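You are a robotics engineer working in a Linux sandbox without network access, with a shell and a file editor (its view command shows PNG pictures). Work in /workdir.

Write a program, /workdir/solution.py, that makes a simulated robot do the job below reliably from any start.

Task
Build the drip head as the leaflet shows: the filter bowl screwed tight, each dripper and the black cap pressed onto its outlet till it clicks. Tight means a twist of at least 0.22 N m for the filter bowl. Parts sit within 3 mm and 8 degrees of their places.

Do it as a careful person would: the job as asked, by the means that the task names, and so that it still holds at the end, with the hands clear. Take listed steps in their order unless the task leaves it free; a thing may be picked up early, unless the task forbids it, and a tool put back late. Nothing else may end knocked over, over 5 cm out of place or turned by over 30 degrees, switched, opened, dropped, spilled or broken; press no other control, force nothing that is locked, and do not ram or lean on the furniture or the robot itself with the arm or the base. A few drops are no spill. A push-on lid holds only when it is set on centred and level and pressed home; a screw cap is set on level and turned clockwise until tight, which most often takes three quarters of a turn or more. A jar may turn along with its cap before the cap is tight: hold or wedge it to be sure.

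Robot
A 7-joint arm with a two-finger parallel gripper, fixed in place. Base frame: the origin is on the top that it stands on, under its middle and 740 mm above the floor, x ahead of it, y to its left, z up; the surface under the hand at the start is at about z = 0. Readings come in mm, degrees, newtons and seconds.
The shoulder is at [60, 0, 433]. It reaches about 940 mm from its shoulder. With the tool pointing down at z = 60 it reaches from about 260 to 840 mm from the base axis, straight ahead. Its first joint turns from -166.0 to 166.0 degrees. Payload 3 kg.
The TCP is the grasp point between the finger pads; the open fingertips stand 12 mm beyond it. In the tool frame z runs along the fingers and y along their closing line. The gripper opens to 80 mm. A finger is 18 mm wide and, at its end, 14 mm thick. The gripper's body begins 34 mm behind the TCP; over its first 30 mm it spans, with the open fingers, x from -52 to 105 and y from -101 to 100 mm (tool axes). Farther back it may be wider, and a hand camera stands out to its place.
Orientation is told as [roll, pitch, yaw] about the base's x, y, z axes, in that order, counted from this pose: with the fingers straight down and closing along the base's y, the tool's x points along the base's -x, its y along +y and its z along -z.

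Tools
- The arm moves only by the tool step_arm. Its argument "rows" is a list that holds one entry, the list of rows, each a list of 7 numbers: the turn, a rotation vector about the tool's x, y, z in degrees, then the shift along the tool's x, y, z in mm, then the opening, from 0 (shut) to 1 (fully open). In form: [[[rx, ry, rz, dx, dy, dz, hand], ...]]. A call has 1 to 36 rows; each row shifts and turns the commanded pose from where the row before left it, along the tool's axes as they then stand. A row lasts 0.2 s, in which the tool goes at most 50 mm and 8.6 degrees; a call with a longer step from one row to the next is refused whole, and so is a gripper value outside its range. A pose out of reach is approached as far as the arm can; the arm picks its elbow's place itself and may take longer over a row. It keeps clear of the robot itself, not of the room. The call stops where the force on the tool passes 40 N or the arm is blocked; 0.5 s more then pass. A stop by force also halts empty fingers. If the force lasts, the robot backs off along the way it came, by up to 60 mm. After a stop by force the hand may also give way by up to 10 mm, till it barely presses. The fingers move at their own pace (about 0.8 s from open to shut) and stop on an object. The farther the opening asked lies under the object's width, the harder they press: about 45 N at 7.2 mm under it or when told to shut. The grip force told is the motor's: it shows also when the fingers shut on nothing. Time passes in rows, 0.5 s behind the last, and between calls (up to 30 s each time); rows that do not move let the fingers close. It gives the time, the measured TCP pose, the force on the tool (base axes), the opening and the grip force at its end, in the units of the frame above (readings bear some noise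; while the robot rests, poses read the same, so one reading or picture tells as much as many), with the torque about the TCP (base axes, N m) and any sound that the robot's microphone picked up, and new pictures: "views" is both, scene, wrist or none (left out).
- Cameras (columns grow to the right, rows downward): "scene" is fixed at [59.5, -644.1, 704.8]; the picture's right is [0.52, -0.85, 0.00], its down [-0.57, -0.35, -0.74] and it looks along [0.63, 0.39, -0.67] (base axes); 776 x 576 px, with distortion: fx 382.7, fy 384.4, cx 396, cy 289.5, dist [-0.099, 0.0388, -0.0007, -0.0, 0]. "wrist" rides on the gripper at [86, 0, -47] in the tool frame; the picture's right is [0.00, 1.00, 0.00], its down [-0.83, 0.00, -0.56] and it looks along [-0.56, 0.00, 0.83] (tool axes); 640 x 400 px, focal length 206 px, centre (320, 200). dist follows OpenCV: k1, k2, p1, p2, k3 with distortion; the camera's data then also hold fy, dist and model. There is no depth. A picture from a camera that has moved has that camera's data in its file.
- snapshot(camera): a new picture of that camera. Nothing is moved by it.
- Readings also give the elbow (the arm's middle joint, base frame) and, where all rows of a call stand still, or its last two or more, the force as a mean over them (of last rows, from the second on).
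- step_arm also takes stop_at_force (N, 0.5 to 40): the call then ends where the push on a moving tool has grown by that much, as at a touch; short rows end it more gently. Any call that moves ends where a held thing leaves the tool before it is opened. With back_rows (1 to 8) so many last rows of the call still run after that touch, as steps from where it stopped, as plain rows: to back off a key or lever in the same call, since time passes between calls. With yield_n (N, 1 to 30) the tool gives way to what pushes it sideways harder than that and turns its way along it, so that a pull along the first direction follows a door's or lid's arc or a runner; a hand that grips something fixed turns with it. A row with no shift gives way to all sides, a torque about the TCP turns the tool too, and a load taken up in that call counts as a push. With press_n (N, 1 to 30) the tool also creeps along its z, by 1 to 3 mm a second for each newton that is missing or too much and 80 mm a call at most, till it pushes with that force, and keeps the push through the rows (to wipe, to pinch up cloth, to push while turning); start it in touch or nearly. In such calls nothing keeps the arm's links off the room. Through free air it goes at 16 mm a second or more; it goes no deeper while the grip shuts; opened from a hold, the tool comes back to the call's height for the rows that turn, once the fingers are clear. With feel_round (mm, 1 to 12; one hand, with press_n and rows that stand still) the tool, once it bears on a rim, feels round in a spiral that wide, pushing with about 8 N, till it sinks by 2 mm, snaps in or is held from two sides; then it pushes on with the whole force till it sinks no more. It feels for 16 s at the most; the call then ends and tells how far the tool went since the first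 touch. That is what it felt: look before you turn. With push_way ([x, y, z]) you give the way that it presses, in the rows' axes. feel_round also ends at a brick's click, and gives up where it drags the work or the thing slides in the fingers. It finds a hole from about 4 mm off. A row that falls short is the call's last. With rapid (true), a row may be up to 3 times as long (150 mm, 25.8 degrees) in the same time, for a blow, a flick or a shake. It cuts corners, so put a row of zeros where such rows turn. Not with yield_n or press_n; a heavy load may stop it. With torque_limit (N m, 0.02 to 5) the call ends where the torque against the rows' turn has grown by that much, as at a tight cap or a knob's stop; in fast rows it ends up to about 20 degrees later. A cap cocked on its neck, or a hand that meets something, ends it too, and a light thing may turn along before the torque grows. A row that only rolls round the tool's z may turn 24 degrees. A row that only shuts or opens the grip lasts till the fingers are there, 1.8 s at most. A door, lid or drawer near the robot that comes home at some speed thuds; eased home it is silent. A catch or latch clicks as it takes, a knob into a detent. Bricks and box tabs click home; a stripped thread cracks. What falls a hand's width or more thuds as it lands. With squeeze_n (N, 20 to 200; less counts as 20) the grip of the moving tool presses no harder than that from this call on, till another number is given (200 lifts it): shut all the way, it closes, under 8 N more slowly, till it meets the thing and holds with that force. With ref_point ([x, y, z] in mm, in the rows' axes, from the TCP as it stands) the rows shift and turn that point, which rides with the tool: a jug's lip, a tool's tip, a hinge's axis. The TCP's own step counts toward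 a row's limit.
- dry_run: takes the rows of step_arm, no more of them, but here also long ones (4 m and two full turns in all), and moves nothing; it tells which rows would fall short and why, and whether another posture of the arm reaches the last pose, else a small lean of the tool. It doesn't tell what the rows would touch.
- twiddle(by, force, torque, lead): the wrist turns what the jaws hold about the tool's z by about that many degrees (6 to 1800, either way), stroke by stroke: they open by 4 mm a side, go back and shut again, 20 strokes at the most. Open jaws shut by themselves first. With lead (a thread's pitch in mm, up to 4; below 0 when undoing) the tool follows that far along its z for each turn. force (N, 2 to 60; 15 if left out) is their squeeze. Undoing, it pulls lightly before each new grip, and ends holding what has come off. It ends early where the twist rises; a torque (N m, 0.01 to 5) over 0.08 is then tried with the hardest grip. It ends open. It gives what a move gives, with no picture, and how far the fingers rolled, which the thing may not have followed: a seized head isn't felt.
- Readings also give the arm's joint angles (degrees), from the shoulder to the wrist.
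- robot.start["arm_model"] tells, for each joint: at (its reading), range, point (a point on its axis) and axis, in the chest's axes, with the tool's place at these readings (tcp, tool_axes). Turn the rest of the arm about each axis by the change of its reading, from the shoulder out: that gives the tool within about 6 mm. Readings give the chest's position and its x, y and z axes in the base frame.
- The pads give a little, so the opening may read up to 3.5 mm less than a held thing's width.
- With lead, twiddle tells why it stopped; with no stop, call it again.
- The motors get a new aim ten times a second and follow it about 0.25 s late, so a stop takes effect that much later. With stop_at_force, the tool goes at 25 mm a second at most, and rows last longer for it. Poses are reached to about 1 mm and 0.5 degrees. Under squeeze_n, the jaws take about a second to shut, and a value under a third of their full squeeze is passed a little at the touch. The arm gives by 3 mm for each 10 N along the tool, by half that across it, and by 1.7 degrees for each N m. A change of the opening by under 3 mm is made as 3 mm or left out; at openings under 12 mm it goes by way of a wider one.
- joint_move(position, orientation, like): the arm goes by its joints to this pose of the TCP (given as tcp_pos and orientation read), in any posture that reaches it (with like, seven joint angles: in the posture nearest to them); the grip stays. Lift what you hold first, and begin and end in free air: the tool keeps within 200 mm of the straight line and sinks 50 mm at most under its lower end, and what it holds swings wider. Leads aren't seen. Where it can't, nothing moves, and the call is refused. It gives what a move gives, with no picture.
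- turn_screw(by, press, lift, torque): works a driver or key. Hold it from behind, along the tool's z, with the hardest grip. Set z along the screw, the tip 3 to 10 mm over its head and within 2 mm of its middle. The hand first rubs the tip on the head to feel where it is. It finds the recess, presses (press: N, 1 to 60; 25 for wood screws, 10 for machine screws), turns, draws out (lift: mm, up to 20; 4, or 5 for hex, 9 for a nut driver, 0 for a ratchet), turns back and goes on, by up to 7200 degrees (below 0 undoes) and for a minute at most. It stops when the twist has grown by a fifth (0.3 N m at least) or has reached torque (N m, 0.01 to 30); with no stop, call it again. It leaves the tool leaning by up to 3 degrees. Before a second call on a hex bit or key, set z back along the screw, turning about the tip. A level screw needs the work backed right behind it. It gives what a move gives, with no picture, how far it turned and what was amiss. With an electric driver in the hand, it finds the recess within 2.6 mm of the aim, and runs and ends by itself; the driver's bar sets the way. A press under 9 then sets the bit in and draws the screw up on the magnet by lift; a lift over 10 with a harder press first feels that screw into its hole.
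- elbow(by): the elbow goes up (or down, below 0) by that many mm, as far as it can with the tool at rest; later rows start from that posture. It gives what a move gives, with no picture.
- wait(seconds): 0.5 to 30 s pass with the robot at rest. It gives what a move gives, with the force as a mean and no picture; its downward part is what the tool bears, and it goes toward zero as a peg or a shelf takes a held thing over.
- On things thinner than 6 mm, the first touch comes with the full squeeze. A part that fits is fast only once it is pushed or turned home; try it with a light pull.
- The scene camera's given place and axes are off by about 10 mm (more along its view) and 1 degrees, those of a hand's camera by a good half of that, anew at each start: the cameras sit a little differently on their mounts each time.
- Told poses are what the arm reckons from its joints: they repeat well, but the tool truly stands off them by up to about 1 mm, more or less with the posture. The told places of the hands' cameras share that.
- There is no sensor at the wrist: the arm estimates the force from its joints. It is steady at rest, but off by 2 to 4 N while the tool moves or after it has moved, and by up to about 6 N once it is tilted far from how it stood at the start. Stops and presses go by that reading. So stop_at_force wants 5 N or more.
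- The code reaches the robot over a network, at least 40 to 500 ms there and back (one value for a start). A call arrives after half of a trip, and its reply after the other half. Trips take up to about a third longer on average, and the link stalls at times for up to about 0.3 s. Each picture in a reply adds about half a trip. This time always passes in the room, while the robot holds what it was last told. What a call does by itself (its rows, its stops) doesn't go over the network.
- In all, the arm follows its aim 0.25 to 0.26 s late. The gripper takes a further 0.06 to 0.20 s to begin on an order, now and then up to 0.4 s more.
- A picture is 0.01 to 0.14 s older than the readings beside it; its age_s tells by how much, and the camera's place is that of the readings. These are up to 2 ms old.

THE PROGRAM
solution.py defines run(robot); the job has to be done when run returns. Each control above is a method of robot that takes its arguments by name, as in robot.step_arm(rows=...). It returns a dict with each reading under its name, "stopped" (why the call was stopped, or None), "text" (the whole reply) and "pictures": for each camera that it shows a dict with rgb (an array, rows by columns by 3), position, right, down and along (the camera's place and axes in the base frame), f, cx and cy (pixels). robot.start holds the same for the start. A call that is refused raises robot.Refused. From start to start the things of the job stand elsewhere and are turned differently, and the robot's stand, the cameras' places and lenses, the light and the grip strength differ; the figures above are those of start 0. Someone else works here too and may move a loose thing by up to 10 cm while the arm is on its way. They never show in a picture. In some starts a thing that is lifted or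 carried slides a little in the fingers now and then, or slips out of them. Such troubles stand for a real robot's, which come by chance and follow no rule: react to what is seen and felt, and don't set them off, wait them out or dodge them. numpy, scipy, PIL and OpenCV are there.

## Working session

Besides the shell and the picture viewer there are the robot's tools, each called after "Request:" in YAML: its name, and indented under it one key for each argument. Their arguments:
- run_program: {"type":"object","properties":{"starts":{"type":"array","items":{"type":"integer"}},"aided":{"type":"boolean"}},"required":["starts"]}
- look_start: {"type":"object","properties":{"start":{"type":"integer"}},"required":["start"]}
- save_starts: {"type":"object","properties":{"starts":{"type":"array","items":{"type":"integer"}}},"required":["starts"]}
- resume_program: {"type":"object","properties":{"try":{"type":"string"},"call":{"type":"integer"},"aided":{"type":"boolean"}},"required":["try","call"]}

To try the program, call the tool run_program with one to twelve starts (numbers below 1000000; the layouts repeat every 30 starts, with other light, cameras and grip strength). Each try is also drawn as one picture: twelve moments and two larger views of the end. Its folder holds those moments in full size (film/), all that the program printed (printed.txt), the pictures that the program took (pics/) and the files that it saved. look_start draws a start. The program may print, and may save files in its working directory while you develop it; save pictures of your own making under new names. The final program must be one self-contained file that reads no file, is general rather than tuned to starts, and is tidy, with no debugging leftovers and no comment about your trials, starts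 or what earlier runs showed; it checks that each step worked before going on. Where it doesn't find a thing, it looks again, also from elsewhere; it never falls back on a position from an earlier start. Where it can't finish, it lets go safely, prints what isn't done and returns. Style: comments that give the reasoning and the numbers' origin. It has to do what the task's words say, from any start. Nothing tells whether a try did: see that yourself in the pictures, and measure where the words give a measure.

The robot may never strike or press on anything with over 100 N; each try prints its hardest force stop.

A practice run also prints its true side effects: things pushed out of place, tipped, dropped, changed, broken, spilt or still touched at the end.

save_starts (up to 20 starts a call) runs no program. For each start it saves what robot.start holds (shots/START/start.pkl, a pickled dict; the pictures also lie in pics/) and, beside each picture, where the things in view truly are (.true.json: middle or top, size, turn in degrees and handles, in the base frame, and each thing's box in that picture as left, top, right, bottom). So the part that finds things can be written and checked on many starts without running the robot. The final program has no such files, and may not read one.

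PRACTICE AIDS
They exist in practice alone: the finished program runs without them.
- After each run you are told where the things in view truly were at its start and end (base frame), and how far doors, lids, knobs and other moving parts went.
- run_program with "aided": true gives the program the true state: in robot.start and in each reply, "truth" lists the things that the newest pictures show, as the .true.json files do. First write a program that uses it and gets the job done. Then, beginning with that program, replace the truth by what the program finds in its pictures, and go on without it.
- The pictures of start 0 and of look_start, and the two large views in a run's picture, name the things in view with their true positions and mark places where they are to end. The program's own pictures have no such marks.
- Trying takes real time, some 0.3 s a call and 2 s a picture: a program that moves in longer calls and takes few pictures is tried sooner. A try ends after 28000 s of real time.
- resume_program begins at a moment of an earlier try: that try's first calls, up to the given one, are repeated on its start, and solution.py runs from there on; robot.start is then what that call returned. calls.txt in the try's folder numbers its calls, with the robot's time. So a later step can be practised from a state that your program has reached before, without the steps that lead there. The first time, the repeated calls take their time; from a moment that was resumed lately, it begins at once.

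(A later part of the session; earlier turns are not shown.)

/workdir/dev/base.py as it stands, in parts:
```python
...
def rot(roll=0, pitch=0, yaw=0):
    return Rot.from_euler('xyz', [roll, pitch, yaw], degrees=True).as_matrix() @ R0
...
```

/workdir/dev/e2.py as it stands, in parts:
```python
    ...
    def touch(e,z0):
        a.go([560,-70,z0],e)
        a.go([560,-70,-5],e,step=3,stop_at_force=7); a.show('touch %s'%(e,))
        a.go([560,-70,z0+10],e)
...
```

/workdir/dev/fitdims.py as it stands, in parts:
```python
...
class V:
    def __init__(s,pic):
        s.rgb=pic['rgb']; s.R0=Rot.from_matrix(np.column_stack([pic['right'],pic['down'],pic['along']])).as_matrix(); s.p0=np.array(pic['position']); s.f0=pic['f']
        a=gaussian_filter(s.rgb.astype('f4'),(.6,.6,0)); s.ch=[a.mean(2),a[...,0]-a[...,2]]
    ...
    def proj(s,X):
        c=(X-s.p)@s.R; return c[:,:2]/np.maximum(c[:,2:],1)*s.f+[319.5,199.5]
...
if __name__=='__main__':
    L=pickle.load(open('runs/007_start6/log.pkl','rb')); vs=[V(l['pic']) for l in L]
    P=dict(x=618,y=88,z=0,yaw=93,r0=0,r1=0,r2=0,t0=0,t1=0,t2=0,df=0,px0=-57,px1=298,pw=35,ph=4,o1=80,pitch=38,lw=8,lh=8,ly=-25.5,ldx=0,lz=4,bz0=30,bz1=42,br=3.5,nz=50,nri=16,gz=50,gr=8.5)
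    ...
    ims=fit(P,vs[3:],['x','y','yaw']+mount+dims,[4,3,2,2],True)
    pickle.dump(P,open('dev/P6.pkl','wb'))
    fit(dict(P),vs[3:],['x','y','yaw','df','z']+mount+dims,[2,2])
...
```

View /workdir/dev/a.png

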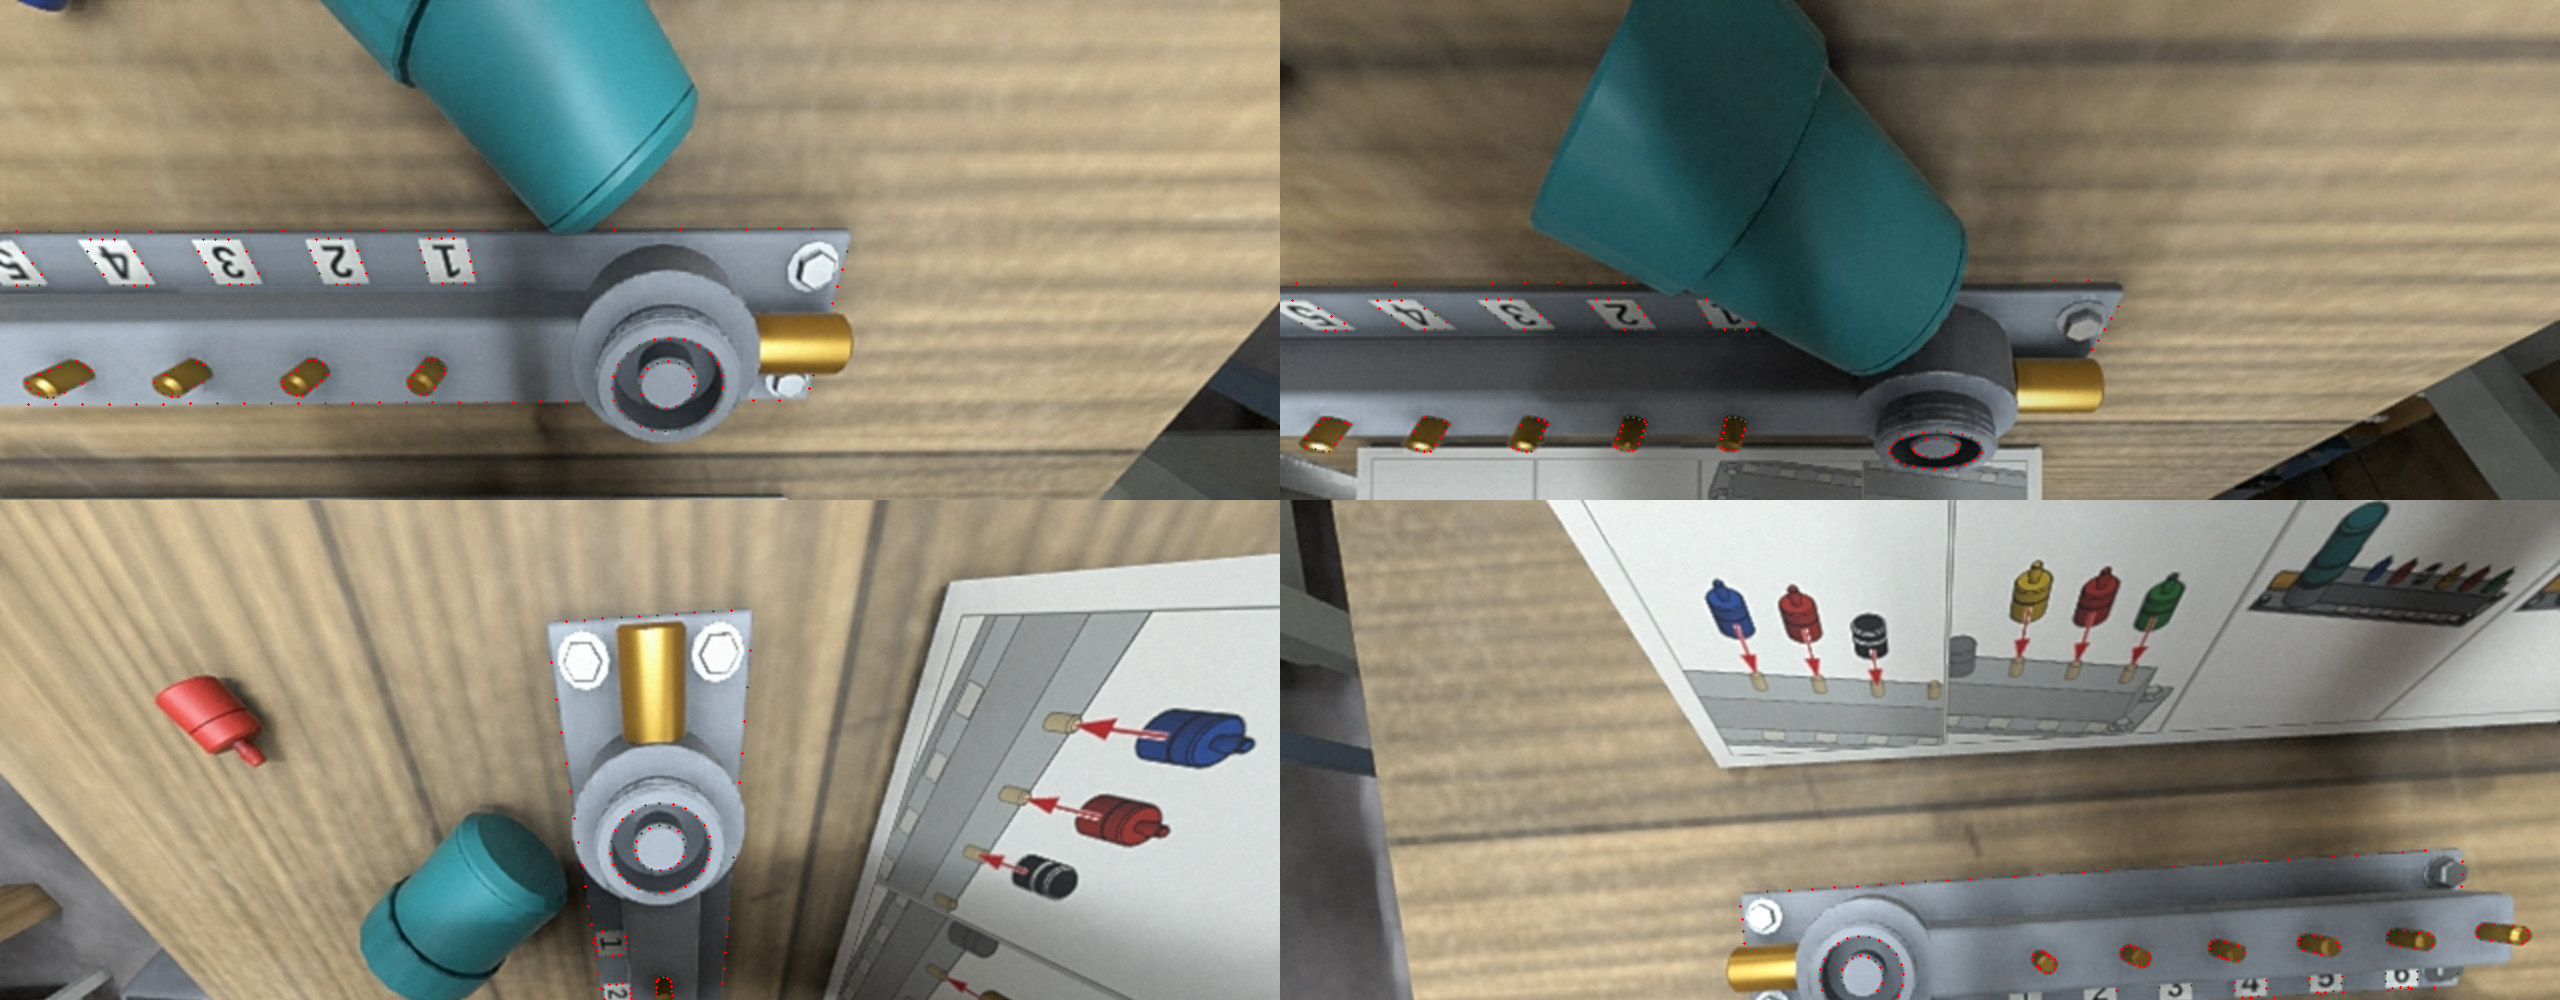

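```bash
cd /workdir
cat > dev/col.py <<'E'
import pickle,cv2,numpy as np,sys
sys.path.insert(0,'dev'); from fitdims import *
L=pickle.load(open('runs/007_start6/log.pkl','rb')); P=pickle.load(open('dev/P6.pkl','rb'))
# leaflet plane from two views: print ortho of guessed plane
def sheet(v,lean,off=96.5,s=2.5):
    yaw=np.radians(93); ex=np.array([np.cos(yaw),np.sin(yaw),0]); n=np.array([np.sin(yaw),-np.cos(yaw),0]); up=Z*np.cos(np.radians(lean))-n*np.sin(np.radians(lean))
    o=np.array([426,225,0])+n*off
    A,B=np.meshgrid(np.arange(-220,220,1/s),np.arange(300,-10,-1/s)); W=o+A[...,None]*ex+B[...,None]*up
    u=v.proj(W.reshape(-1,3)).reshape(*A.shape,2).astype('f4'); im=cv2.remap(v.rgb[:,:,::-1].copy(),u[...,0],u[...,1],cv2.INTER_CUBIC)
    for a in range(-210,220,30): cv2.line(im,(int((a+220)*s),0),(int((a+220)*s),8),(0,0,255)); cv2.putText(im,str(a),(int((a+220)*s)-14,20),0,.4,(0,0,255))
    for b in range(0,300,20): cv2.line(im,(0,int((300-b)*s)),(8,int((300-b)*s)),(0,0,255)); cv2.putText(im,str(b),(10,int((300-b)*s)+4),0,.4,(0,0,255))
    return im
vs=[V(L[i]['pic']) for i in (1,2)]
for v in vs: v.set(P)
cv2.imwrite('dev/a.png',np.hstack([sheet(v,25,s=2) for v in vs]))
# colours
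from collections import defaultdict
D=defaultdict(list)
for s in [0,1,2,3,4,5,7,8,9,11,12,13]:
    L=pickle.load(open(f'runs/008_start{s}/log.pkl','rb')); az=45 if s in (5,11,13) else 15
    l=[l for l in L if l['tag']=='survey' and abs(np.degrees(np.arctan2(l['p'][1],l['p'][0]))-az)<3][0]
    v=V(l['pic']); v.set({k:0 for k in P}); hsv=cv2.cvtColor(v.rgb,cv2.COLOR_RGB2HSV_FULL).astype(float)*[360/256,1/255,1]
    c=np.mean([t['centre'] for t in l['truth'] if 'dripper' in t['name']],0); u=v.proj(c[None])[0].astype(int)
    w=hsv[u[1]-20:u[1]+20,u[0]-60:u[0]+60].reshape(-1,3); D['wood'].append(np.median(w,0)); D['wood90'].append(np.percentile(w,90,axis=0))
    for t in l['truth']:
        if 'leaf' in t['name'] or 'boot' in t['name']: continue
        u=v.proj(np.array([t['centre']]))[0].round().astype(int); r=14 if 'gasket' in t['name'] else 7
        if u[1]<r or u[0]<r: continue
        w=hsv[u[1]-r:u[1]+r+1,u[0]-r:u[0]+r+1].reshape(-1,3)
        k=np.argsort(w[:,2] if 'cap' in t['name'] or 'collar' in t['name'] else -w[:,1])[:15]; w=w[k]; w[w[:,0]>300,0]-=360
        D[t['name']].append(np.median(w,0))
np.set_printoptions(precision=2,suppress=True)
for k,x in D.items(): print(k,len(x),np.min(x,0),np.median(x,0),np.max(x,0))
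E
python3 dev/col.py
```

```text
wood 12 [ 32.34   0.25 130.  ] [ 36.56   0.3  175.  ] [ 42.19   0.4  211.  ]
wood90 12 [ 35.16   0.27 144.  ] [ 43.59   0.36 203.5 ] [180.     0.49 245.  ]
filter screen 12 [29.53  0.24  9.  ] [ 36.56   0.33 111.5 ] [ 42.19   0.8  188.  ]
rubber gasket 12 [ 18.28   0.56 102.  ] [ 21.09   0.67 152.  ] [ 25.31   0.9  243.  ]
filter bowl 12 [177.19   0.56 108.  ] [182.81   0.62 143.  ] [188.44   0.67 170.  ]
blue dripper 12 [219.38   0.6  143.  ] [222.19   0.63 178.5 ] [223.59   0.68 212.  ]
red dripper 24 [ 2.81  0.64 79.  ] [  7.03   0.72 155.5 ] [ 14.06   0.95 197.  ]
blanking cap 12 [16.88  0.03 20.  ] [35.16  0.3  45.  ] [ 52.03   0.7  105.  ]
yellow dripper 12 [43.59  0.68 84.  ] [ 46.41   0.76 181.  ] [ 52.03   1.   228.  ]
green dripper 12 [105.47   0.46  51.  ] [116.72   0.51 132.  ] [130.78   0.85 187.  ]
```

View /workdir/dev/a.png

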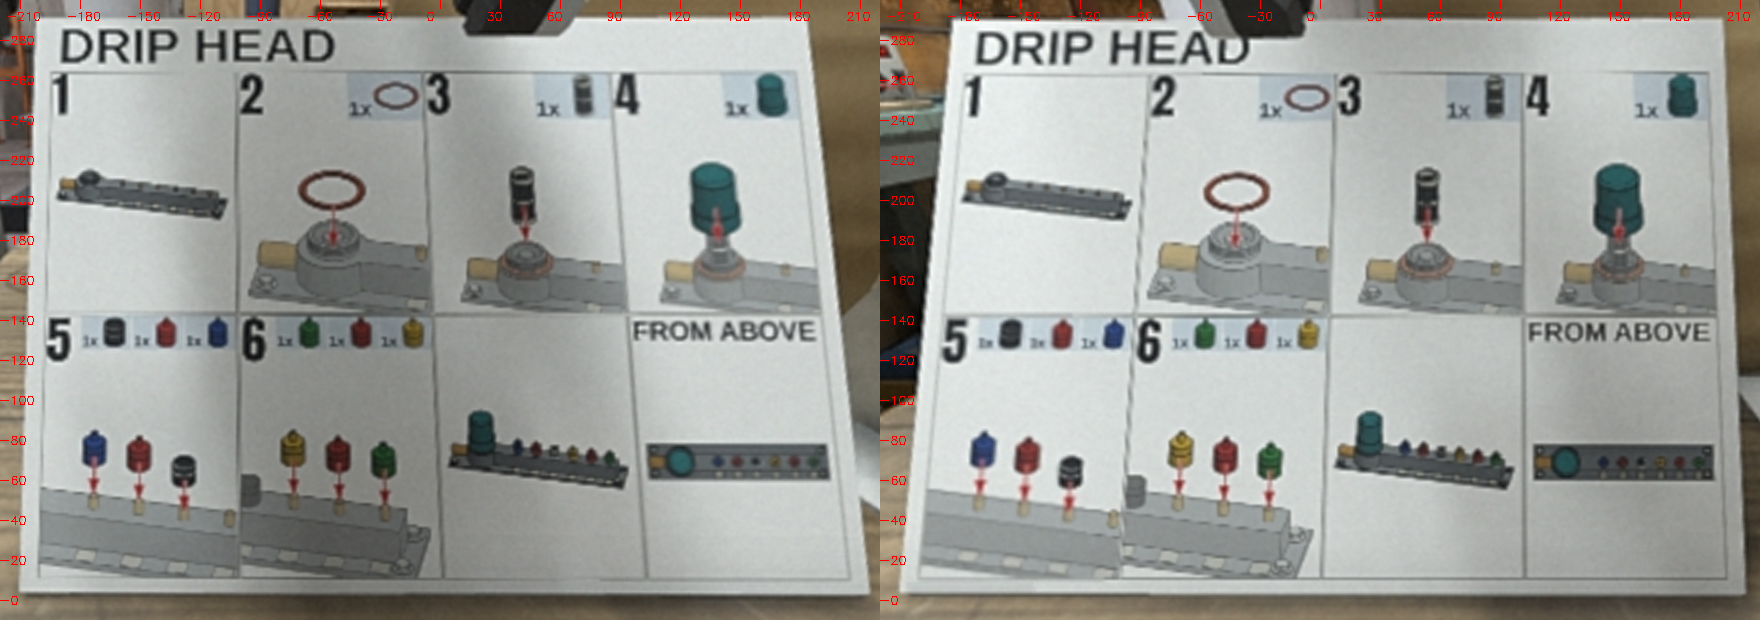

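```bash
cd /workdir && python3 - <<'E'
import pickle,numpy as np,sys
sys.path.insert(0,'dev'); from base import *
o=[]
for s in range(30):
    d=pickle.load(open(f'shots/{s}/start.pkl','rb')); c=d['pictures']['wrist']; R=rot(*d['orientation'])
    o.append([*(R.T@(c['position']-d['tcp_pos'])),*(R.T@c['along']),*(R.T@c['right'])])
np.set_printoptions(precision=4,suppress=True); print(np.mean(o,0),np.std(o,0))
E
mkdir -p src && cat > src/a_head.py <<'E'
"""Builds the drip head shown on its leaflet, with the hand camera as the only eye.

1. Find the manifold from above, and calibrate the hand camera on it from several sides.
2. Read from the leaflet which colour goes on which outlet.
3. Fit gasket, screen, bowl and the six outlet parts in the leaflet's order. A part that lies on its
   side is first stood up on a free spot: taken with the hand tilted one way, set down tilted the other.

Every grasp, set-down and path is chosen among many candidates by checking a model of the whole arm
against a model of the bench. Lengths are in mm, angles in degrees, forces in N. The sizes of the
things were measured by fitting their outlines in calibrated pictures, those of the hand by touch.
"""
import itertools
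from dataclasses import dataclass

import cv2
import numpy as np
from scipy import ndimage
from scipy.spatial.transform import Rotation

UP = np.array([0.0, 0.0, 1.0])

# The manifold in its own frame: origin on the bench under the neck, x along the outlets, y to the leaflet.
PLATE = ((-65, -35, 0), (295, 35, 6))
BAR = ((0, -15, 0), (286, 15, 36))
INLET = ((-62, -9, 6), (-30, 9, 31))
BOLTS = [(x, y) for x in (-55, 285) for y in (-25, 25)]
DECK = 36.0                                     # top of the bar and of the shoulder round the neck
SHOULDER_R = 31.0
NECK_R, NECK_BORE, NECK_TOP = 22.0, 16.6, 49.5
PEG_R, PEG_TOP = 8.4, 48.0
OUTLETS = 75.0 + 38.0 * np.arange(6)
BARB_R, BARB_TOP = 3.4, 47.3
LABEL_Y, LABEL_Z, LABEL_HALF = -25.7, 6.5, 8.0

# A leaflet is a sheet that leans back on a card stand.
SHEET_HALF, SHEET_LENGTH, SHEET_LEAN, STAND_DEPTH = 210.0, 304.0, 30.0, 193.0

# A part is a stack of cylinders (radius, from, to), counted from the face that meets the manifold.
DRIPPER = ((10.0, 0.0, 20.0), (2.7, 20.0, 29.0))
SHAPES = {
    "gasket": ((28.0, 0.0, 4.0),),
    "screen": ((13.0, 0.0, 62.0),),
    "bowl": ((28.0, 0.0, 26.0), (25.0, 26.0, 70.0)),
    "black": ((10.0, 0.0, 20.0),),
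    "blue": DRIPPER, "red": DRIPPER, "yellow": DRIPPER, "green": DRIPPER,
}
GASKET_BORE, SCREEN_BORE = 23.0, 9.0
REST_TOP = 10.0                                 # the gasket waits on a wooden rest this high

# Hue (middle, half width) and least saturation. The wood has hue 37 and saturation 0.3 to 0.45.
COLOURS = {
    "red": (1, 14, 0.50), "gasket": (19, 11, 0.55), "yellow": (49, 9, 0.60),
    "green": (125, 35, 0.30), "bowl": (182, 20, 0.35), "blue": (224, 18, 0.45),
}

# The hand camera's nominal place and axes (right, down, along) in the tool frame.
CAMERA_PLACE = np.array([86.3, 0.0, -46.7])
CAMERA_AXES = np.array([[0, 1, 0], [-0.827, 0, -0.5622], [-0.5622, 0, 0.827]]).T
FINGERTIP = 12.5


class Trouble(Exception):
    """A step did not work out; the caller looks again and tries anew."""


# ---------------------------------------------------------------------------------------------- geometry

def unit(v):
    return v / (np.linalg.norm(v, axis=-1, keepdims=True) + 1e-12)


def wrap(angle):
    return (angle + 180.0) % 360.0 - 180.0


def heading(angle):
    a = np.radians(angle)
    return np.stack([np.cos(a), np.sin(a), np.zeros_like(a)], axis=-1)


def bearing(v):
    return np.degrees(np.arctan2(v[..., 1], v[..., 0]))


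def grid(*ranges):
    return np.array(list(itertools.product(*ranges)), float)


def tool_axes(pose):
    """Axes of poses [x, y, z, yaw, tilt]. The camera looks towards `yaw`; `tilt` turns the hand about
    the fingers' closing line, and above 0 it raises the camera and leans the wrist towards `yaw`."""
    pose = np.asarray(pose, float)
    ahead, tilt = heading(pose[..., 3]), np.radians(pose[..., 4])[..., None]
    x = -ahead * np.cos(tilt) + UP * np.sin(tilt)
    z = -ahead * np.sin(tilt) - UP * np.cos(tilt)
    return np.stack([x, np.cross(z, x), z], axis=-1)


def raised(pose, by):
    return pose + np.array([0, 0, by, 0, 0])


class Frame:
    """A level frame on the bench."""

    def __init__(self, x, y, yaw, z=0.0):
        self.origin, self.yaw = np.array([x, y, z], float), float(yaw)
        self.axes = np.column_stack([heading(self.yaw), heading(self.yaw + 90.0), UP])

    def to_base(self, points):
        return np.asarray(points, float) @ self.axes.T + self.origin

    def to_local(self, points):
        return (points - self.origin) @ self.axes


@dataclass(eq=False)
class Part:
    kind: str
    foot: np.ndarray        # middle of the face that meets the manifold
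    axis: np.ndarray        # points up once the part is fitted
    match: float = 1.0      # how well the picture agreed with the shape, 0 to 1
    seen_from: float = 0.0  # the camera's distance

    @property
    def shape(self):
        return SHAPES[self.kind]

    @property
    def middle(self):
        return self.foot + self.axis * self.grip_length / 2

    @property
    def grip_length(self):
        """Length of the thick stretch, without a dripper's nozzle."""
        return max(top for radius, _, top in self.shape if radius > 5)

    @property
    def upright(self):
        return self.axis[2] > 0.95

    def rims(self, count=20):
        """Points round both ends of each cylinder."""
        ring = circle(self.axis, count)
        return [np.vstack([self.foot + self.axis * h + ring * radius for h in ends])
                for radius, *ends in self.shape]


def circle(axis, count):
    first = unit(np.cross(axis, [0.6, 0.64, 0.48]))
    a = np.arange(count)[:, None] * 2 * np.pi / count
    return np.cos(a) * first + np.sin(a) * np.cross(axis, first)


def box_corners(low, high):
    return grid(*zip(low, high))


def finger_blocks(gap):
    """Corners of each finger's tip and of its slanting shank, in the tool frame."""
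    tip = box_corners((-9, 0, -9), (9, 14, FINGERTIP))
    shank = np.vstack([grid((-9, 9), (4, 16), (-9,)), grid((-10.5, 10.5), (0, 27), (-42,))])
    return [(block + [0, gap / 2, 0]) * [1, side, 1] for side in (-1, 1) for block in (tip, shank)]


def sheet_points(leaflet, across, up):
    """Points of a leaflet's face. Its frame has x along the sheet's foot and y to the back."""
    lean = np.radians(SHEET_LEAN)
    across, up = np.broadcast_arrays(np.asarray(across, float), np.asarray(up, float))
    return leaflet.to_base(np.stack([across, up * np.sin(lean), 2 + up * np.cos(lean)], axis=-1))
E
cat > src/b_vision.py <<'E'


# ------------------------------------------------------------------------------------------------ vision

def ramp(value, middle, width):
    return np.clip((value - middle) / width + 0.5, 0, 1)


class Lens:
    """What is learnt about the hand camera: the error of its mount and its colour cast."""

    def __init__(self):
        self.mount = np.zeros(6)    # turn (degrees) and shift, in the camera's axes
        self.gains = np.ones(3)


class View:
    """One picture of the hand camera, with the colour maps made from it."""

    def __init__(self, picture, gap, lens):
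        told = np.column_stack([picture["right"], picture["down"], picture["along"]])
        self.told_axes = Rotation.from_matrix(told).as_matrix()
        self.told_place = np.array(picture["position"], float)
        self.tool_axes = self.told_axes @ CAMERA_AXES.T
        self.tcp = self.told_place - self.tool_axes @ CAMERA_PLACE
        self.focal = picture["f"]
        self.centre = np.array([picture["cx"], picture["cy"]]) - 0.5
        self.raw, self.gap, self.lens = picture["rgb"], gap, lens
        self.size = self.raw.shape[:2]
        self.develop()

    def develop(self):
        """Applies what is known about the lens by now."""
        self.set_mount(self.lens.mount)
        self.rgb = cv2.GaussianBlur(self.raw.astype(np.float32), (0, 0), 0.7) * np.float32(self.lens.gains)
        self.hue, _, self.value = cv2.split(cv2.cvtColor(self.rgb, cv2.COLOR_RGB2HSV))
        self.chroma = self.value - self.rgb.min(axis=2)
        self.saturation = self.chroma / (self.value + 6)    # the 6 keeps grain in the dark from counting
        self.light = self.rgb.mean(axis=2)
        self.warmth = self.rgb[..., 0] - self.rgb[..., 2]
        self.maps = {}

    def set_mount(self, mount):
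        self.axes = self.told_axes @ Rotation.from_rotvec(mount[:3], degrees=True).as_matrix()
        self.place = self.told_place + self.told_axes @ mount[3:]

    def project(self, points):
        local = (points - self.place) @ self.axes
        return local[..., :2] / np.maximum(local[..., 2:], 1.0) * self.focal + self.centre

    def at_height(self, pixel, z):
        """Where a pixel's ray meets the level z; None if it looks over the horizon."""
        ray = self.axes @ np.append((np.asarray(pixel) - self.centre) / self.focal, 1.0)
        return self.place + ray * (z - self.place[2]) / ray[2] if ray[2] < -0.1 else None

    def sample(self, image, pixels, outside=0.0):
        return ndimage.map_coordinates(image, [pixels[..., 1], pixels[..., 0]], order=1, cval=outside)

    def paint(self, solids, grow=0):
        """Mask of convex solids, each given by its corners."""
        mask = np.zeros(self.size, np.uint8)
        for corners in solids:
            ahead = (corners - self.place) @ self.axes[:, 2] > 5
            if ahead.sum() > 2:
                hull = cv2.convexHull(np.int32(np.round(self.project(corners[ahead]) * 8)))
                cv2.fillConvexPoly(mask, hull, 1, shift=3)
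        return cv2.dilate(mask, np.ones((2 * grow + 1,) * 2, np.uint8)) > 0

    def fingers(self, grow=4):
        """Mask of the fingers, and of the palm along the picture's lower edge."""
        mask = self.paint([block @ self.tool_axes.T + self.tcp for block in finger_blocks(self.gap)], grow)
        mask[-20:] = True
        return mask

    def likeness(self, kind):
        """How much each pixel looks like `kind`, 0 to 1."""
        if kind not in self.maps:
            if kind in COLOURS:
                hue, width, least = COLOURS[kind]
                like = ramp(-abs(wrap(self.hue - hue)), -width, 6) * ramp(self.saturation, least, 0.16)
            elif kind == "wood":
                like = (ramp(-abs(self.hue - 36), -16, 6) * ramp(self.saturation, 0.15, 0.08)
                        * ramp(-self.saturation, -0.58, 0.08))
            elif kind == "paper":
                like = ramp(-self.saturation, -0.13, 0.08) * ramp(self.light, 75, 60)
            elif kind == "black":
                like = ramp(-self.warmth / (self.value + 25), -0.08, 0.08) * ramp(-self.light, -125, 40)
            else:
                like = ramp(-self.saturation, -0.19, 0.1)
            self.maps[kind] = like.astype(np.float32)
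        return self.maps[kind]


def edge_line(start, end, count, outward):
    """An edge is rows of [point, tangent, a direction that leads out of the thing]."""
    start, end = np.array(start, float), np.array(end, float)
    points = np.linspace(start, end, count + 2)[1:-1]
    return np.hstack([points, np.tile([*unit(end - start), *outward], (count, 1))])


def edge_ring(centre, axis, radius, count):
    ring = circle(axis, count)
    return np.hstack([centre + ring * radius, np.cross(axis, ring), ring])


def cylinder_outline(foot, axis, cylinder, eye, count):
    """The edges of a cylinder that make its silhouette as seen from `eye`."""
    radius, low, high = cylinder
    edges = []
    for height, face in ((low, -axis), (high, axis)):
        rim = edge_ring(foot + axis * height, axis, radius, count)
        sight = eye - rim[:, :3]
        rim = rim[((sight * rim[:, 6:]).sum(axis=1) > 0) != (sight @ face > 0)]
        rim[:, 6:] += face
        edges.append(rim)
    across = eye - foot - axis * ((eye - foot) @ axis)
    cosine = radius / max(np.linalg.norm(across), 1e-6)
    if cosine < 1:
        for side in (-1, 1):
            normal = unit(across) * cosine + side * np.cross(axis, unit(across)) * np.sqrt(1 - cosine ** 2)
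            line = foot + normal * radius
            edges.append(edge_line(line + axis * low, line + axis * high, count // 3, normal))
    return np.vstack(edges)


def find_edges(view, image, edges, reach, least, hidden):
    """Seeks each edge point across its edge, up to `reach` pixels, where `image` falls going outward.
    Returns which were found, their normals in the picture and the pixels where they were found."""
    pixels = view.project(edges[:, :3])
    tangent = view.project(edges[:, :3] + 0.1 * edges[:, 3:6]) - pixels
    outward = view.project(edges[:, :3] + 0.1 * edges[:, 6:]) - pixels
    normal = unit(tangent[:, ::-1] * [1, -1])
    normal *= np.sign((normal * outward).sum(axis=1))[:, None]
    steps = np.arange(-reach - 1, reach + 1.01, 0.25)
    profile = view.sample(image, pixels[:, None] + normal[:, None] * steps[:, None], np.nan)
    fall, steps = np.nan_to_num(profile[:, :-8] - profile[:, 8:]), steps[4:-4]
    best = np.argmax(fall * np.exp(-0.5 * (steps / reach) ** 2), axis=1)
    peak = fall[np.arange(len(best)), best]
    weight = np.maximum(fall - 0.6 * peak[:, None], 0) * (abs(steps - steps[best][:, None]) < 2.1)
    targets = pixels + normal * ((weight * steps).sum(axis=1) / (weight.sum(axis=1) + 1e-9))[:, None]
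    found = (peak > least) & (best > 0) & (best < len(steps) - 1)
    found &= (view.sample(hidden.astype(np.float32), pixels, 1.0) < 0.5)
    return found, normal, targets


def settle(values, misfit, prior, spread, scale):
    """One robust Gauss-Newton round: `misfit(values)` gives pixels, of which `scale` still count as good."""
    errors = misfit(values)
    slopes = np.column_stack([(misfit(values + 1e-3 * e) - errors) / 1e-3 for e in np.eye(len(values))])
    stiffness = np.diag(1.0 / np.square(spread))
    step = np.zeros(len(values))
    for _ in range(8):
        weight = 1 / (1 + ((errors + slopes @ step) / scale) ** 2)
        step = -np.linalg.solve(slopes.T @ (slopes * weight[:, None]) + stiffness,
                                slopes.T @ (weight * errors) + stiffness @ (values - prior))
    return values + step, errors + slopes @ step


def moved_edges(edges, frame):
    return np.hstack([frame.to_base(edges[:, :3]), edges[:, 3:6] @ frame.axes.T, edges[:, 6:] @ frame.axes.T])


def manifold_edges(view, frame, rough):
    """The manifold's edges that the camera can see, in its own frame, each with the map that shows it."""
    eye = frame.to_local(view.place)
    (x0, y0, _), (x1, y1, top) = PLATE
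    plate = []
    for start, end, outward in (((x0, y0), (x1, y0), (0, -1, 0)), ((x0, y1), (x1, y1), (0, 1, 0)),
                                ((x0, y0), (x0, y1), (-1, 0, 0)), ((x1, y0), (x1, y1), (1, 0, 0))):
        z = 0 if (eye - [*start, 0]) @ outward > 0 else top     # the near side shows its foot
        plate.append(edge_line((*start, z), (*end, z), 24 if outward[1] else 10, outward))
    brass = [cylinder_outline(np.array([x, 0, 0]), UP, (BARB_R, DECK, BARB_TOP), eye, 10) for x in OUTLETS]
    groups = [(np.vstack(plate), -view.warmth), (np.vstack(brass), view.warmth)]
    if not rough:
        bright = [edge_ring(UP * PEG_TOP, UP, PEG_R, 20)]
        for x, angle in itertools.product(OUTLETS, range(0, 360, 90)):
            out, along = heading(angle) * LABEL_HALF, heading(angle + 90) * LABEL_HALF
            middle = np.array([x, LABEL_Y, LABEL_Z]) + out
            bright.append(edge_line(middle - along, middle + along, 3, unit(out)))
        groups += [(np.vstack(bright), view.light), (edge_ring(UP * NECK_TOP, UP, NECK_BORE, 28), -view.light)]
    for edges, image in groups:
        x, y, z = np.moveaxis(edges[:, None, :3] + unit(eye - edges[:, :3])[:, None]
                              * np.arange(3.0, 70.0, 3.0)[:, None], -1, 0)
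        covered = (abs(y) < BAR[1][1]) & (x > INLET[0][0]) & (x < BAR[1][0]) & (z < DECK - 1)
        covered |= (np.hypot(x, y) < SHOULDER_R) & (z < DECK) | (np.hypot(x, y) < NECK_R) & (z < NECK_TOP - 3)
        yield edges[~covered.any(axis=1)], image


def fit_manifold(views, frame, reaches, calibrate, hidden=None):
    """Fits the manifold's place to the views and, with `calibrate`, the camera's mount along with it.
    Returns the frame and the number of edge points that agree with it to a pixel."""
    lens = views[0].lens
    values = np.array([*frame.origin[:2], frame.yaw, frame.origin[2], *lens.mount])
    if calibrate:   # the spreads are the stated errors of the mount and of the arm's reckoning
        prior, spread = np.array([*values[:3], *np.zeros(7)]), [50, 50, 10, 0.3, 0.6, 0.6, 0.6, 8, 8, 8]
    else:
        prior, spread = values.copy(), [20, 20, 0.3, 0.3, *[1e-4] * 6]
    for reach in reaches:
        matches = []
        for view in views:
            view.set_mount(values[4:])
            mask = view.fingers() if hidden is None else view.fingers() | hidden
            for edges, image in manifold_edges(view, Frame(*values[:4]), rough=reach > 5):
                found, normal, target = find_edges(view, image, moved_edges(edges, Frame(*values[:4])),
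                                                   reach, 7, mask)
                matches.append((view, edges[found, :3], normal[found], target[found]))

        def misfit(trial):
            for each in views:
                each.set_mount(trial[4:])
            place = Frame(*trial[:4])
            return np.concatenate([((seen.project(place.to_base(points)) - pixels) * normals).sum(axis=1)
                                   for seen, points, normals, pixels in matches])

        values, errors = settle(values, misfit, prior, spread, 0.25 * reach)
    if calibrate:
        lens.mount = values[4:]
    for view in views:
        view.set_mount(lens.mount)
    return Frame(*values[:4]), int((abs(errors) < 1).sum())


def find_manifold(view):
    """Seeks a grey strip of the plate's size with wood on both sides; the brass inlet tells its ends apart."""
    cell, cells = 4.0, 280
    steps = (np.arange(cells) - cells / 2) * cell
    across, along = np.meshgrid(steps, steps)
    best_score, best = 0.0, None
    wood = view.likeness("wood")
    grey = ramp(-view.warmth / (view.value + 6), -0.08, 0.1) * ~view.fingers(15)
    maps = [view.sample(image, view.project(np.dstack([along + view.place[0], across + view.place[1],
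                                                       0 * along + 12]))) for image in (grey, wood)]
    for angle in np.arange(0.0, 180.0, 2.0):
        turn = cv2.getRotationMatrix2D((cells / 2, cells / 2), -angle, 1.0)
        strip, bench = (cv2.warpAffine(np.float32(image), turn, (cells, cells)) for image in maps)
        strip, flank, end = cv2.blur(strip, (15, 89)), cv2.blur(bench, (3, 89)), cv2.blur(bench, (15, 3))
        score = (strip ** 2 * np.roll(flank, 12, axis=1) * np.roll(flank, -12, axis=1)
                 * (1 + np.roll(end, 49, axis=0) + np.roll(end, -49, axis=0)) / 3)
        row, column = np.unravel_index(np.argmax(score), score.shape)
        if score[row, column] > best_score:
            best_score = score[row, column]
            middle = view.place * [1, 1, 0] + heading(angle) * steps[row] + heading(angle + 90) * steps[column]
            best = middle, angle
    if best_score < 0.2:
        return None
    middle, angle = best
    frames = [Frame(*(middle - heading(yaw) * (PLATE[0][0] + PLATE[1][0]) / 2)[:2], yaw)
              for yaw in (angle, angle + 180)]
    inlet = grid(range(-56, -34, 4), (-5, 0, 5), (25,))
    return max(frames, key=lambda f: view.sample(view.warmth, view.project(f.to_base(inlet))).mean())


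def sheet_edges():
    """The foot and the two sides of a sheet, in its leaflet's frame."""
    level = Frame(0, 0, 0)
    left, right, top_left, top_right = sheet_points(level, [-SHEET_HALF, SHEET_HALF] * 2,
                                                    [0, 0, SHEET_LENGTH, SHEET_LENGTH])
    return np.vstack([edge_line(left, right, 24, unit(left - top_left)),
                      edge_line(left, top_left, 12, (-1, 0, 0)), edge_line(right, top_right, 12, (1, 0, 0))])


def find_leaflets(views, manifold):
    """The leaflets that stand in the row behind the manifold; its own, the nearest, comes first."""
    edges = sheet_edges()
    inner, outer = edges[:, :3] - 5 * edges[:, 6:], edges[:, :3] + 7 * edges[:, 6:]
    places = grid(np.arange(-500, 850, 10), np.arange(30, 220, 7), (0,))
    votes = []
    for turn in np.arange(-27.0, 28.0, 3.0):
        axes = Frame(0, 0, manifold.yaw + turn).axes
        origins = manifold.to_base(places)[:, None]
        steps = []
        for view in views:
            paper = np.where(view.fingers(), np.nan, view.likeness("paper") * view.light)
            paper = np.pad(paper, 1, constant_values=np.nan)
            sides = [np.int32(view.project(origins + points @ axes.T) + 1.5) for points in (inner, outer)]
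            within, beyond = (paper[np.clip(p[..., 1], 0, paper.shape[0] - 1), np.clip(p[..., 0], 0, paper.shape[1] - 1)]
                              for p in sides)
            steps.append(np.clip(np.nan_to_num(within - beyond) / 60, -0.3, 1))
        score = np.max(steps, axis=0).mean(axis=1) * 0.5 + np.mean(steps, axis=(0, 2)) * 0.5
        votes += [(score[i], origins[i, 0], manifold.yaw + turn) for i in np.flatnonzero(score > 0.3)]
    leaflets = []
    for _, origin, yaw in sorted(votes, key=lambda vote: -vote[0]):
        if all(np.linalg.norm(origin - other.origin) > 1.8 * SHEET_HALF for other in leaflets):
            leaflets.append(fit_leaflet(views, Frame(*origin[:2], yaw), (5, 4, 3, 2))[0])
    centre = manifold.to_base([OUTLETS[1], 0, 0])
    return sorted(leaflets, key=lambda leaflet: np.linalg.norm(leaflet.origin - centre))


def fit_leaflet(views, leaflet, reaches):
    """Returns the leaflet's refined frame and the number of edge points that agree with it."""
    edges = sheet_edges()
    values = prior = np.array([*leaflet.origin[:2], leaflet.yaw])
    for reach in reaches:
        matches = [(view, *find_edges(view, view.likeness("paper") * view.light, moved_edges(edges, Frame(*values)),
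                                      reach, 15, view.fingers())) for view in views]

        def misfit(trial):
            points = Frame(*trial).to_base(edges[:, :3])
            return np.concatenate([((view.project(points) - target) * normal).sum(axis=1)[found]
                                   for view, found, normal, target in matches])

        values, errors = settle(values, misfit, prior, [30, 30, 5], 0.3 * reach)
    return Frame(*values), int((abs(errors) < 1.5).sum())


def paper_gains(view, leaflet):
    """Colour gains that make the blank paper of the first panel and the last two neutral."""
    spots = np.vstack([grid(range(-190, -110, 10), range(155, 185, 10)), grid(range(20, 190, 10), range(20, 50, 10))])
    pixels = view.project(sheet_points(leaflet, *spots.T))
    pixels = pixels[view.sample(view.fingers().astype(np.float32), pixels, 1.0) < 0.5]
    paper = np.median([view.sample(np.float32(view.raw[..., c]), pixels) for c in range(3)], axis=1)
    return np.clip(paper.mean() / paper, 0.8, 1.25)


def read_leaflet(view, leaflet):
    """The kinds for the outlets 1 to 6, or None. Panels 5 and 6, the left half of the lower row, each show
    three parts over their outlets, from left to right; a part is drawn about 12 mm wide there."""
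    across, up = np.meshgrid(np.arange(-200.0, 0.0, 0.5), np.arange(56.0, 100.0, 0.5))
    pixels = view.project(sheet_points(leaflet, across, up))
    if view.sample(view.fingers().astype(np.float32), pixels, 1.0).max() > 0.5:
        return None
    red, green, blue = (view.sample(view.rgb[..., c], pixels) for c in range(3))
    darkest = np.minimum(np.minimum(red, green), blue)
    ink = darkest < 0.5 * np.percentile(darkest, 80, axis=0)
    ink = ndimage.binary_opening(ndimage.binary_closing(ink, iterations=2), np.ones((11, 11)))
    labels, count = ndimage.label(ink)
    order = []
    for label in sorted(range(1, count + 1), key=lambda i: across[labels == i].mean()):
        colour = np.float32([np.median(channel[labels == label]) for channel in (red, green, blue)])
        hue, saturation, _ = cv2.cvtColor(colour[None, None], cv2.COLOR_RGB2HSV)[0, 0]
        tinted = min(("red", "yellow", "green", "blue"), key=lambda kind: abs(wrap(hue - COLOURS[kind][0])))
        order.append(tinted if saturation > 0.3 else "black")
    return order if len(order) == len(OUTLETS) else None
E
cat > dev/t1.py <<'E'
import pickle,time
exec(open('src/a_head.py').read()+open('src/b_vision.py').read())
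ims=[]
for s in [0,1,2,3,4,5,7,8,9,11,12,13]:
    L=pickle.load(open(f'runs/008_start{s}/log.pkl','rb')); lens=Lens(); t0=time.time()
    vs=[View(l['pic'],80,lens) for l in L if l['tag']=='survey']
    fs=[find_manifold(v) for v in vs]; t1=time.time()
    az=45 if s in (5,11,13) else 15
    k=[i for i,l in enumerate([l for l in L if l['tag']=='survey']) if abs(bearing(l['p'])-az)<3][0]
    f,n=fit_manifold([vs[k]],fs[k],(6,4,3,2),True)
    lf=[View(l['pic'],80,lens) for l in L if l['tag']=='leaf' and abs(bearing(l['p'])-az)<3]
    t2=time.time(); ls=find_leaflets([vs[k]],f); t3=time.time()
    lens.gains=paper_gains(vs[k],ls[0]); lf[0].develop(); l0,nl=fit_leaflet(lf,ls[0],(6,4,2))
    tr={tuple(t['centre'][:2])+(t['yaw'],) for l in L for t in l['truth'] if t['name']=='leaflet'}
    print(s,[None if g is None else (*g.origin[:2].round().astype(int).tolist(),int(g.yaw)) for g in fs],n,[(*l.to_base([0,96.5,0])[:2].round().astype(int).tolist(),round(l.yaw,1)) for l in ls],tr,lens.gains.round(2),read_leaflet(lf[0],l0),nl,round(t1-t0,1),round(t3-t2,1))
E
python3 dev/t1.py
```

```text
[ 86.3881  -0.3056 -46.6534  -0.5624  -0.0001   0.8269  -0.0002   1.
  -0.    ] [0.3469 0.1392 0.2429 0.0008 0.001  0.0006 0.0008 0.     0.001 ]
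0 [(577, 63, 90), (587, 63, 92), (582, 76, 90), (586, 88, 90)] 269 [(373, 85, 74.6), (363, 707, 91.4)] {(384.0, 80.0, 75.0), (375.0, 699.0, 91.0)} [0.98 0.98 1.04] ['black', 'red', 'black', 'yellow', 'red', 'black'] 36 1.1 0.8Traceback (most recent call last):
  File "/workdir/dev/t1.py", line 13, in <module>
    lens.gains=paper_gains(vs[k],ls[0]); lf[0].develop(); l0,nl=fit_leaflet(lf,ls[0],(6,4,2))
                                 ~~^^^
IndexError: list index out of range
```

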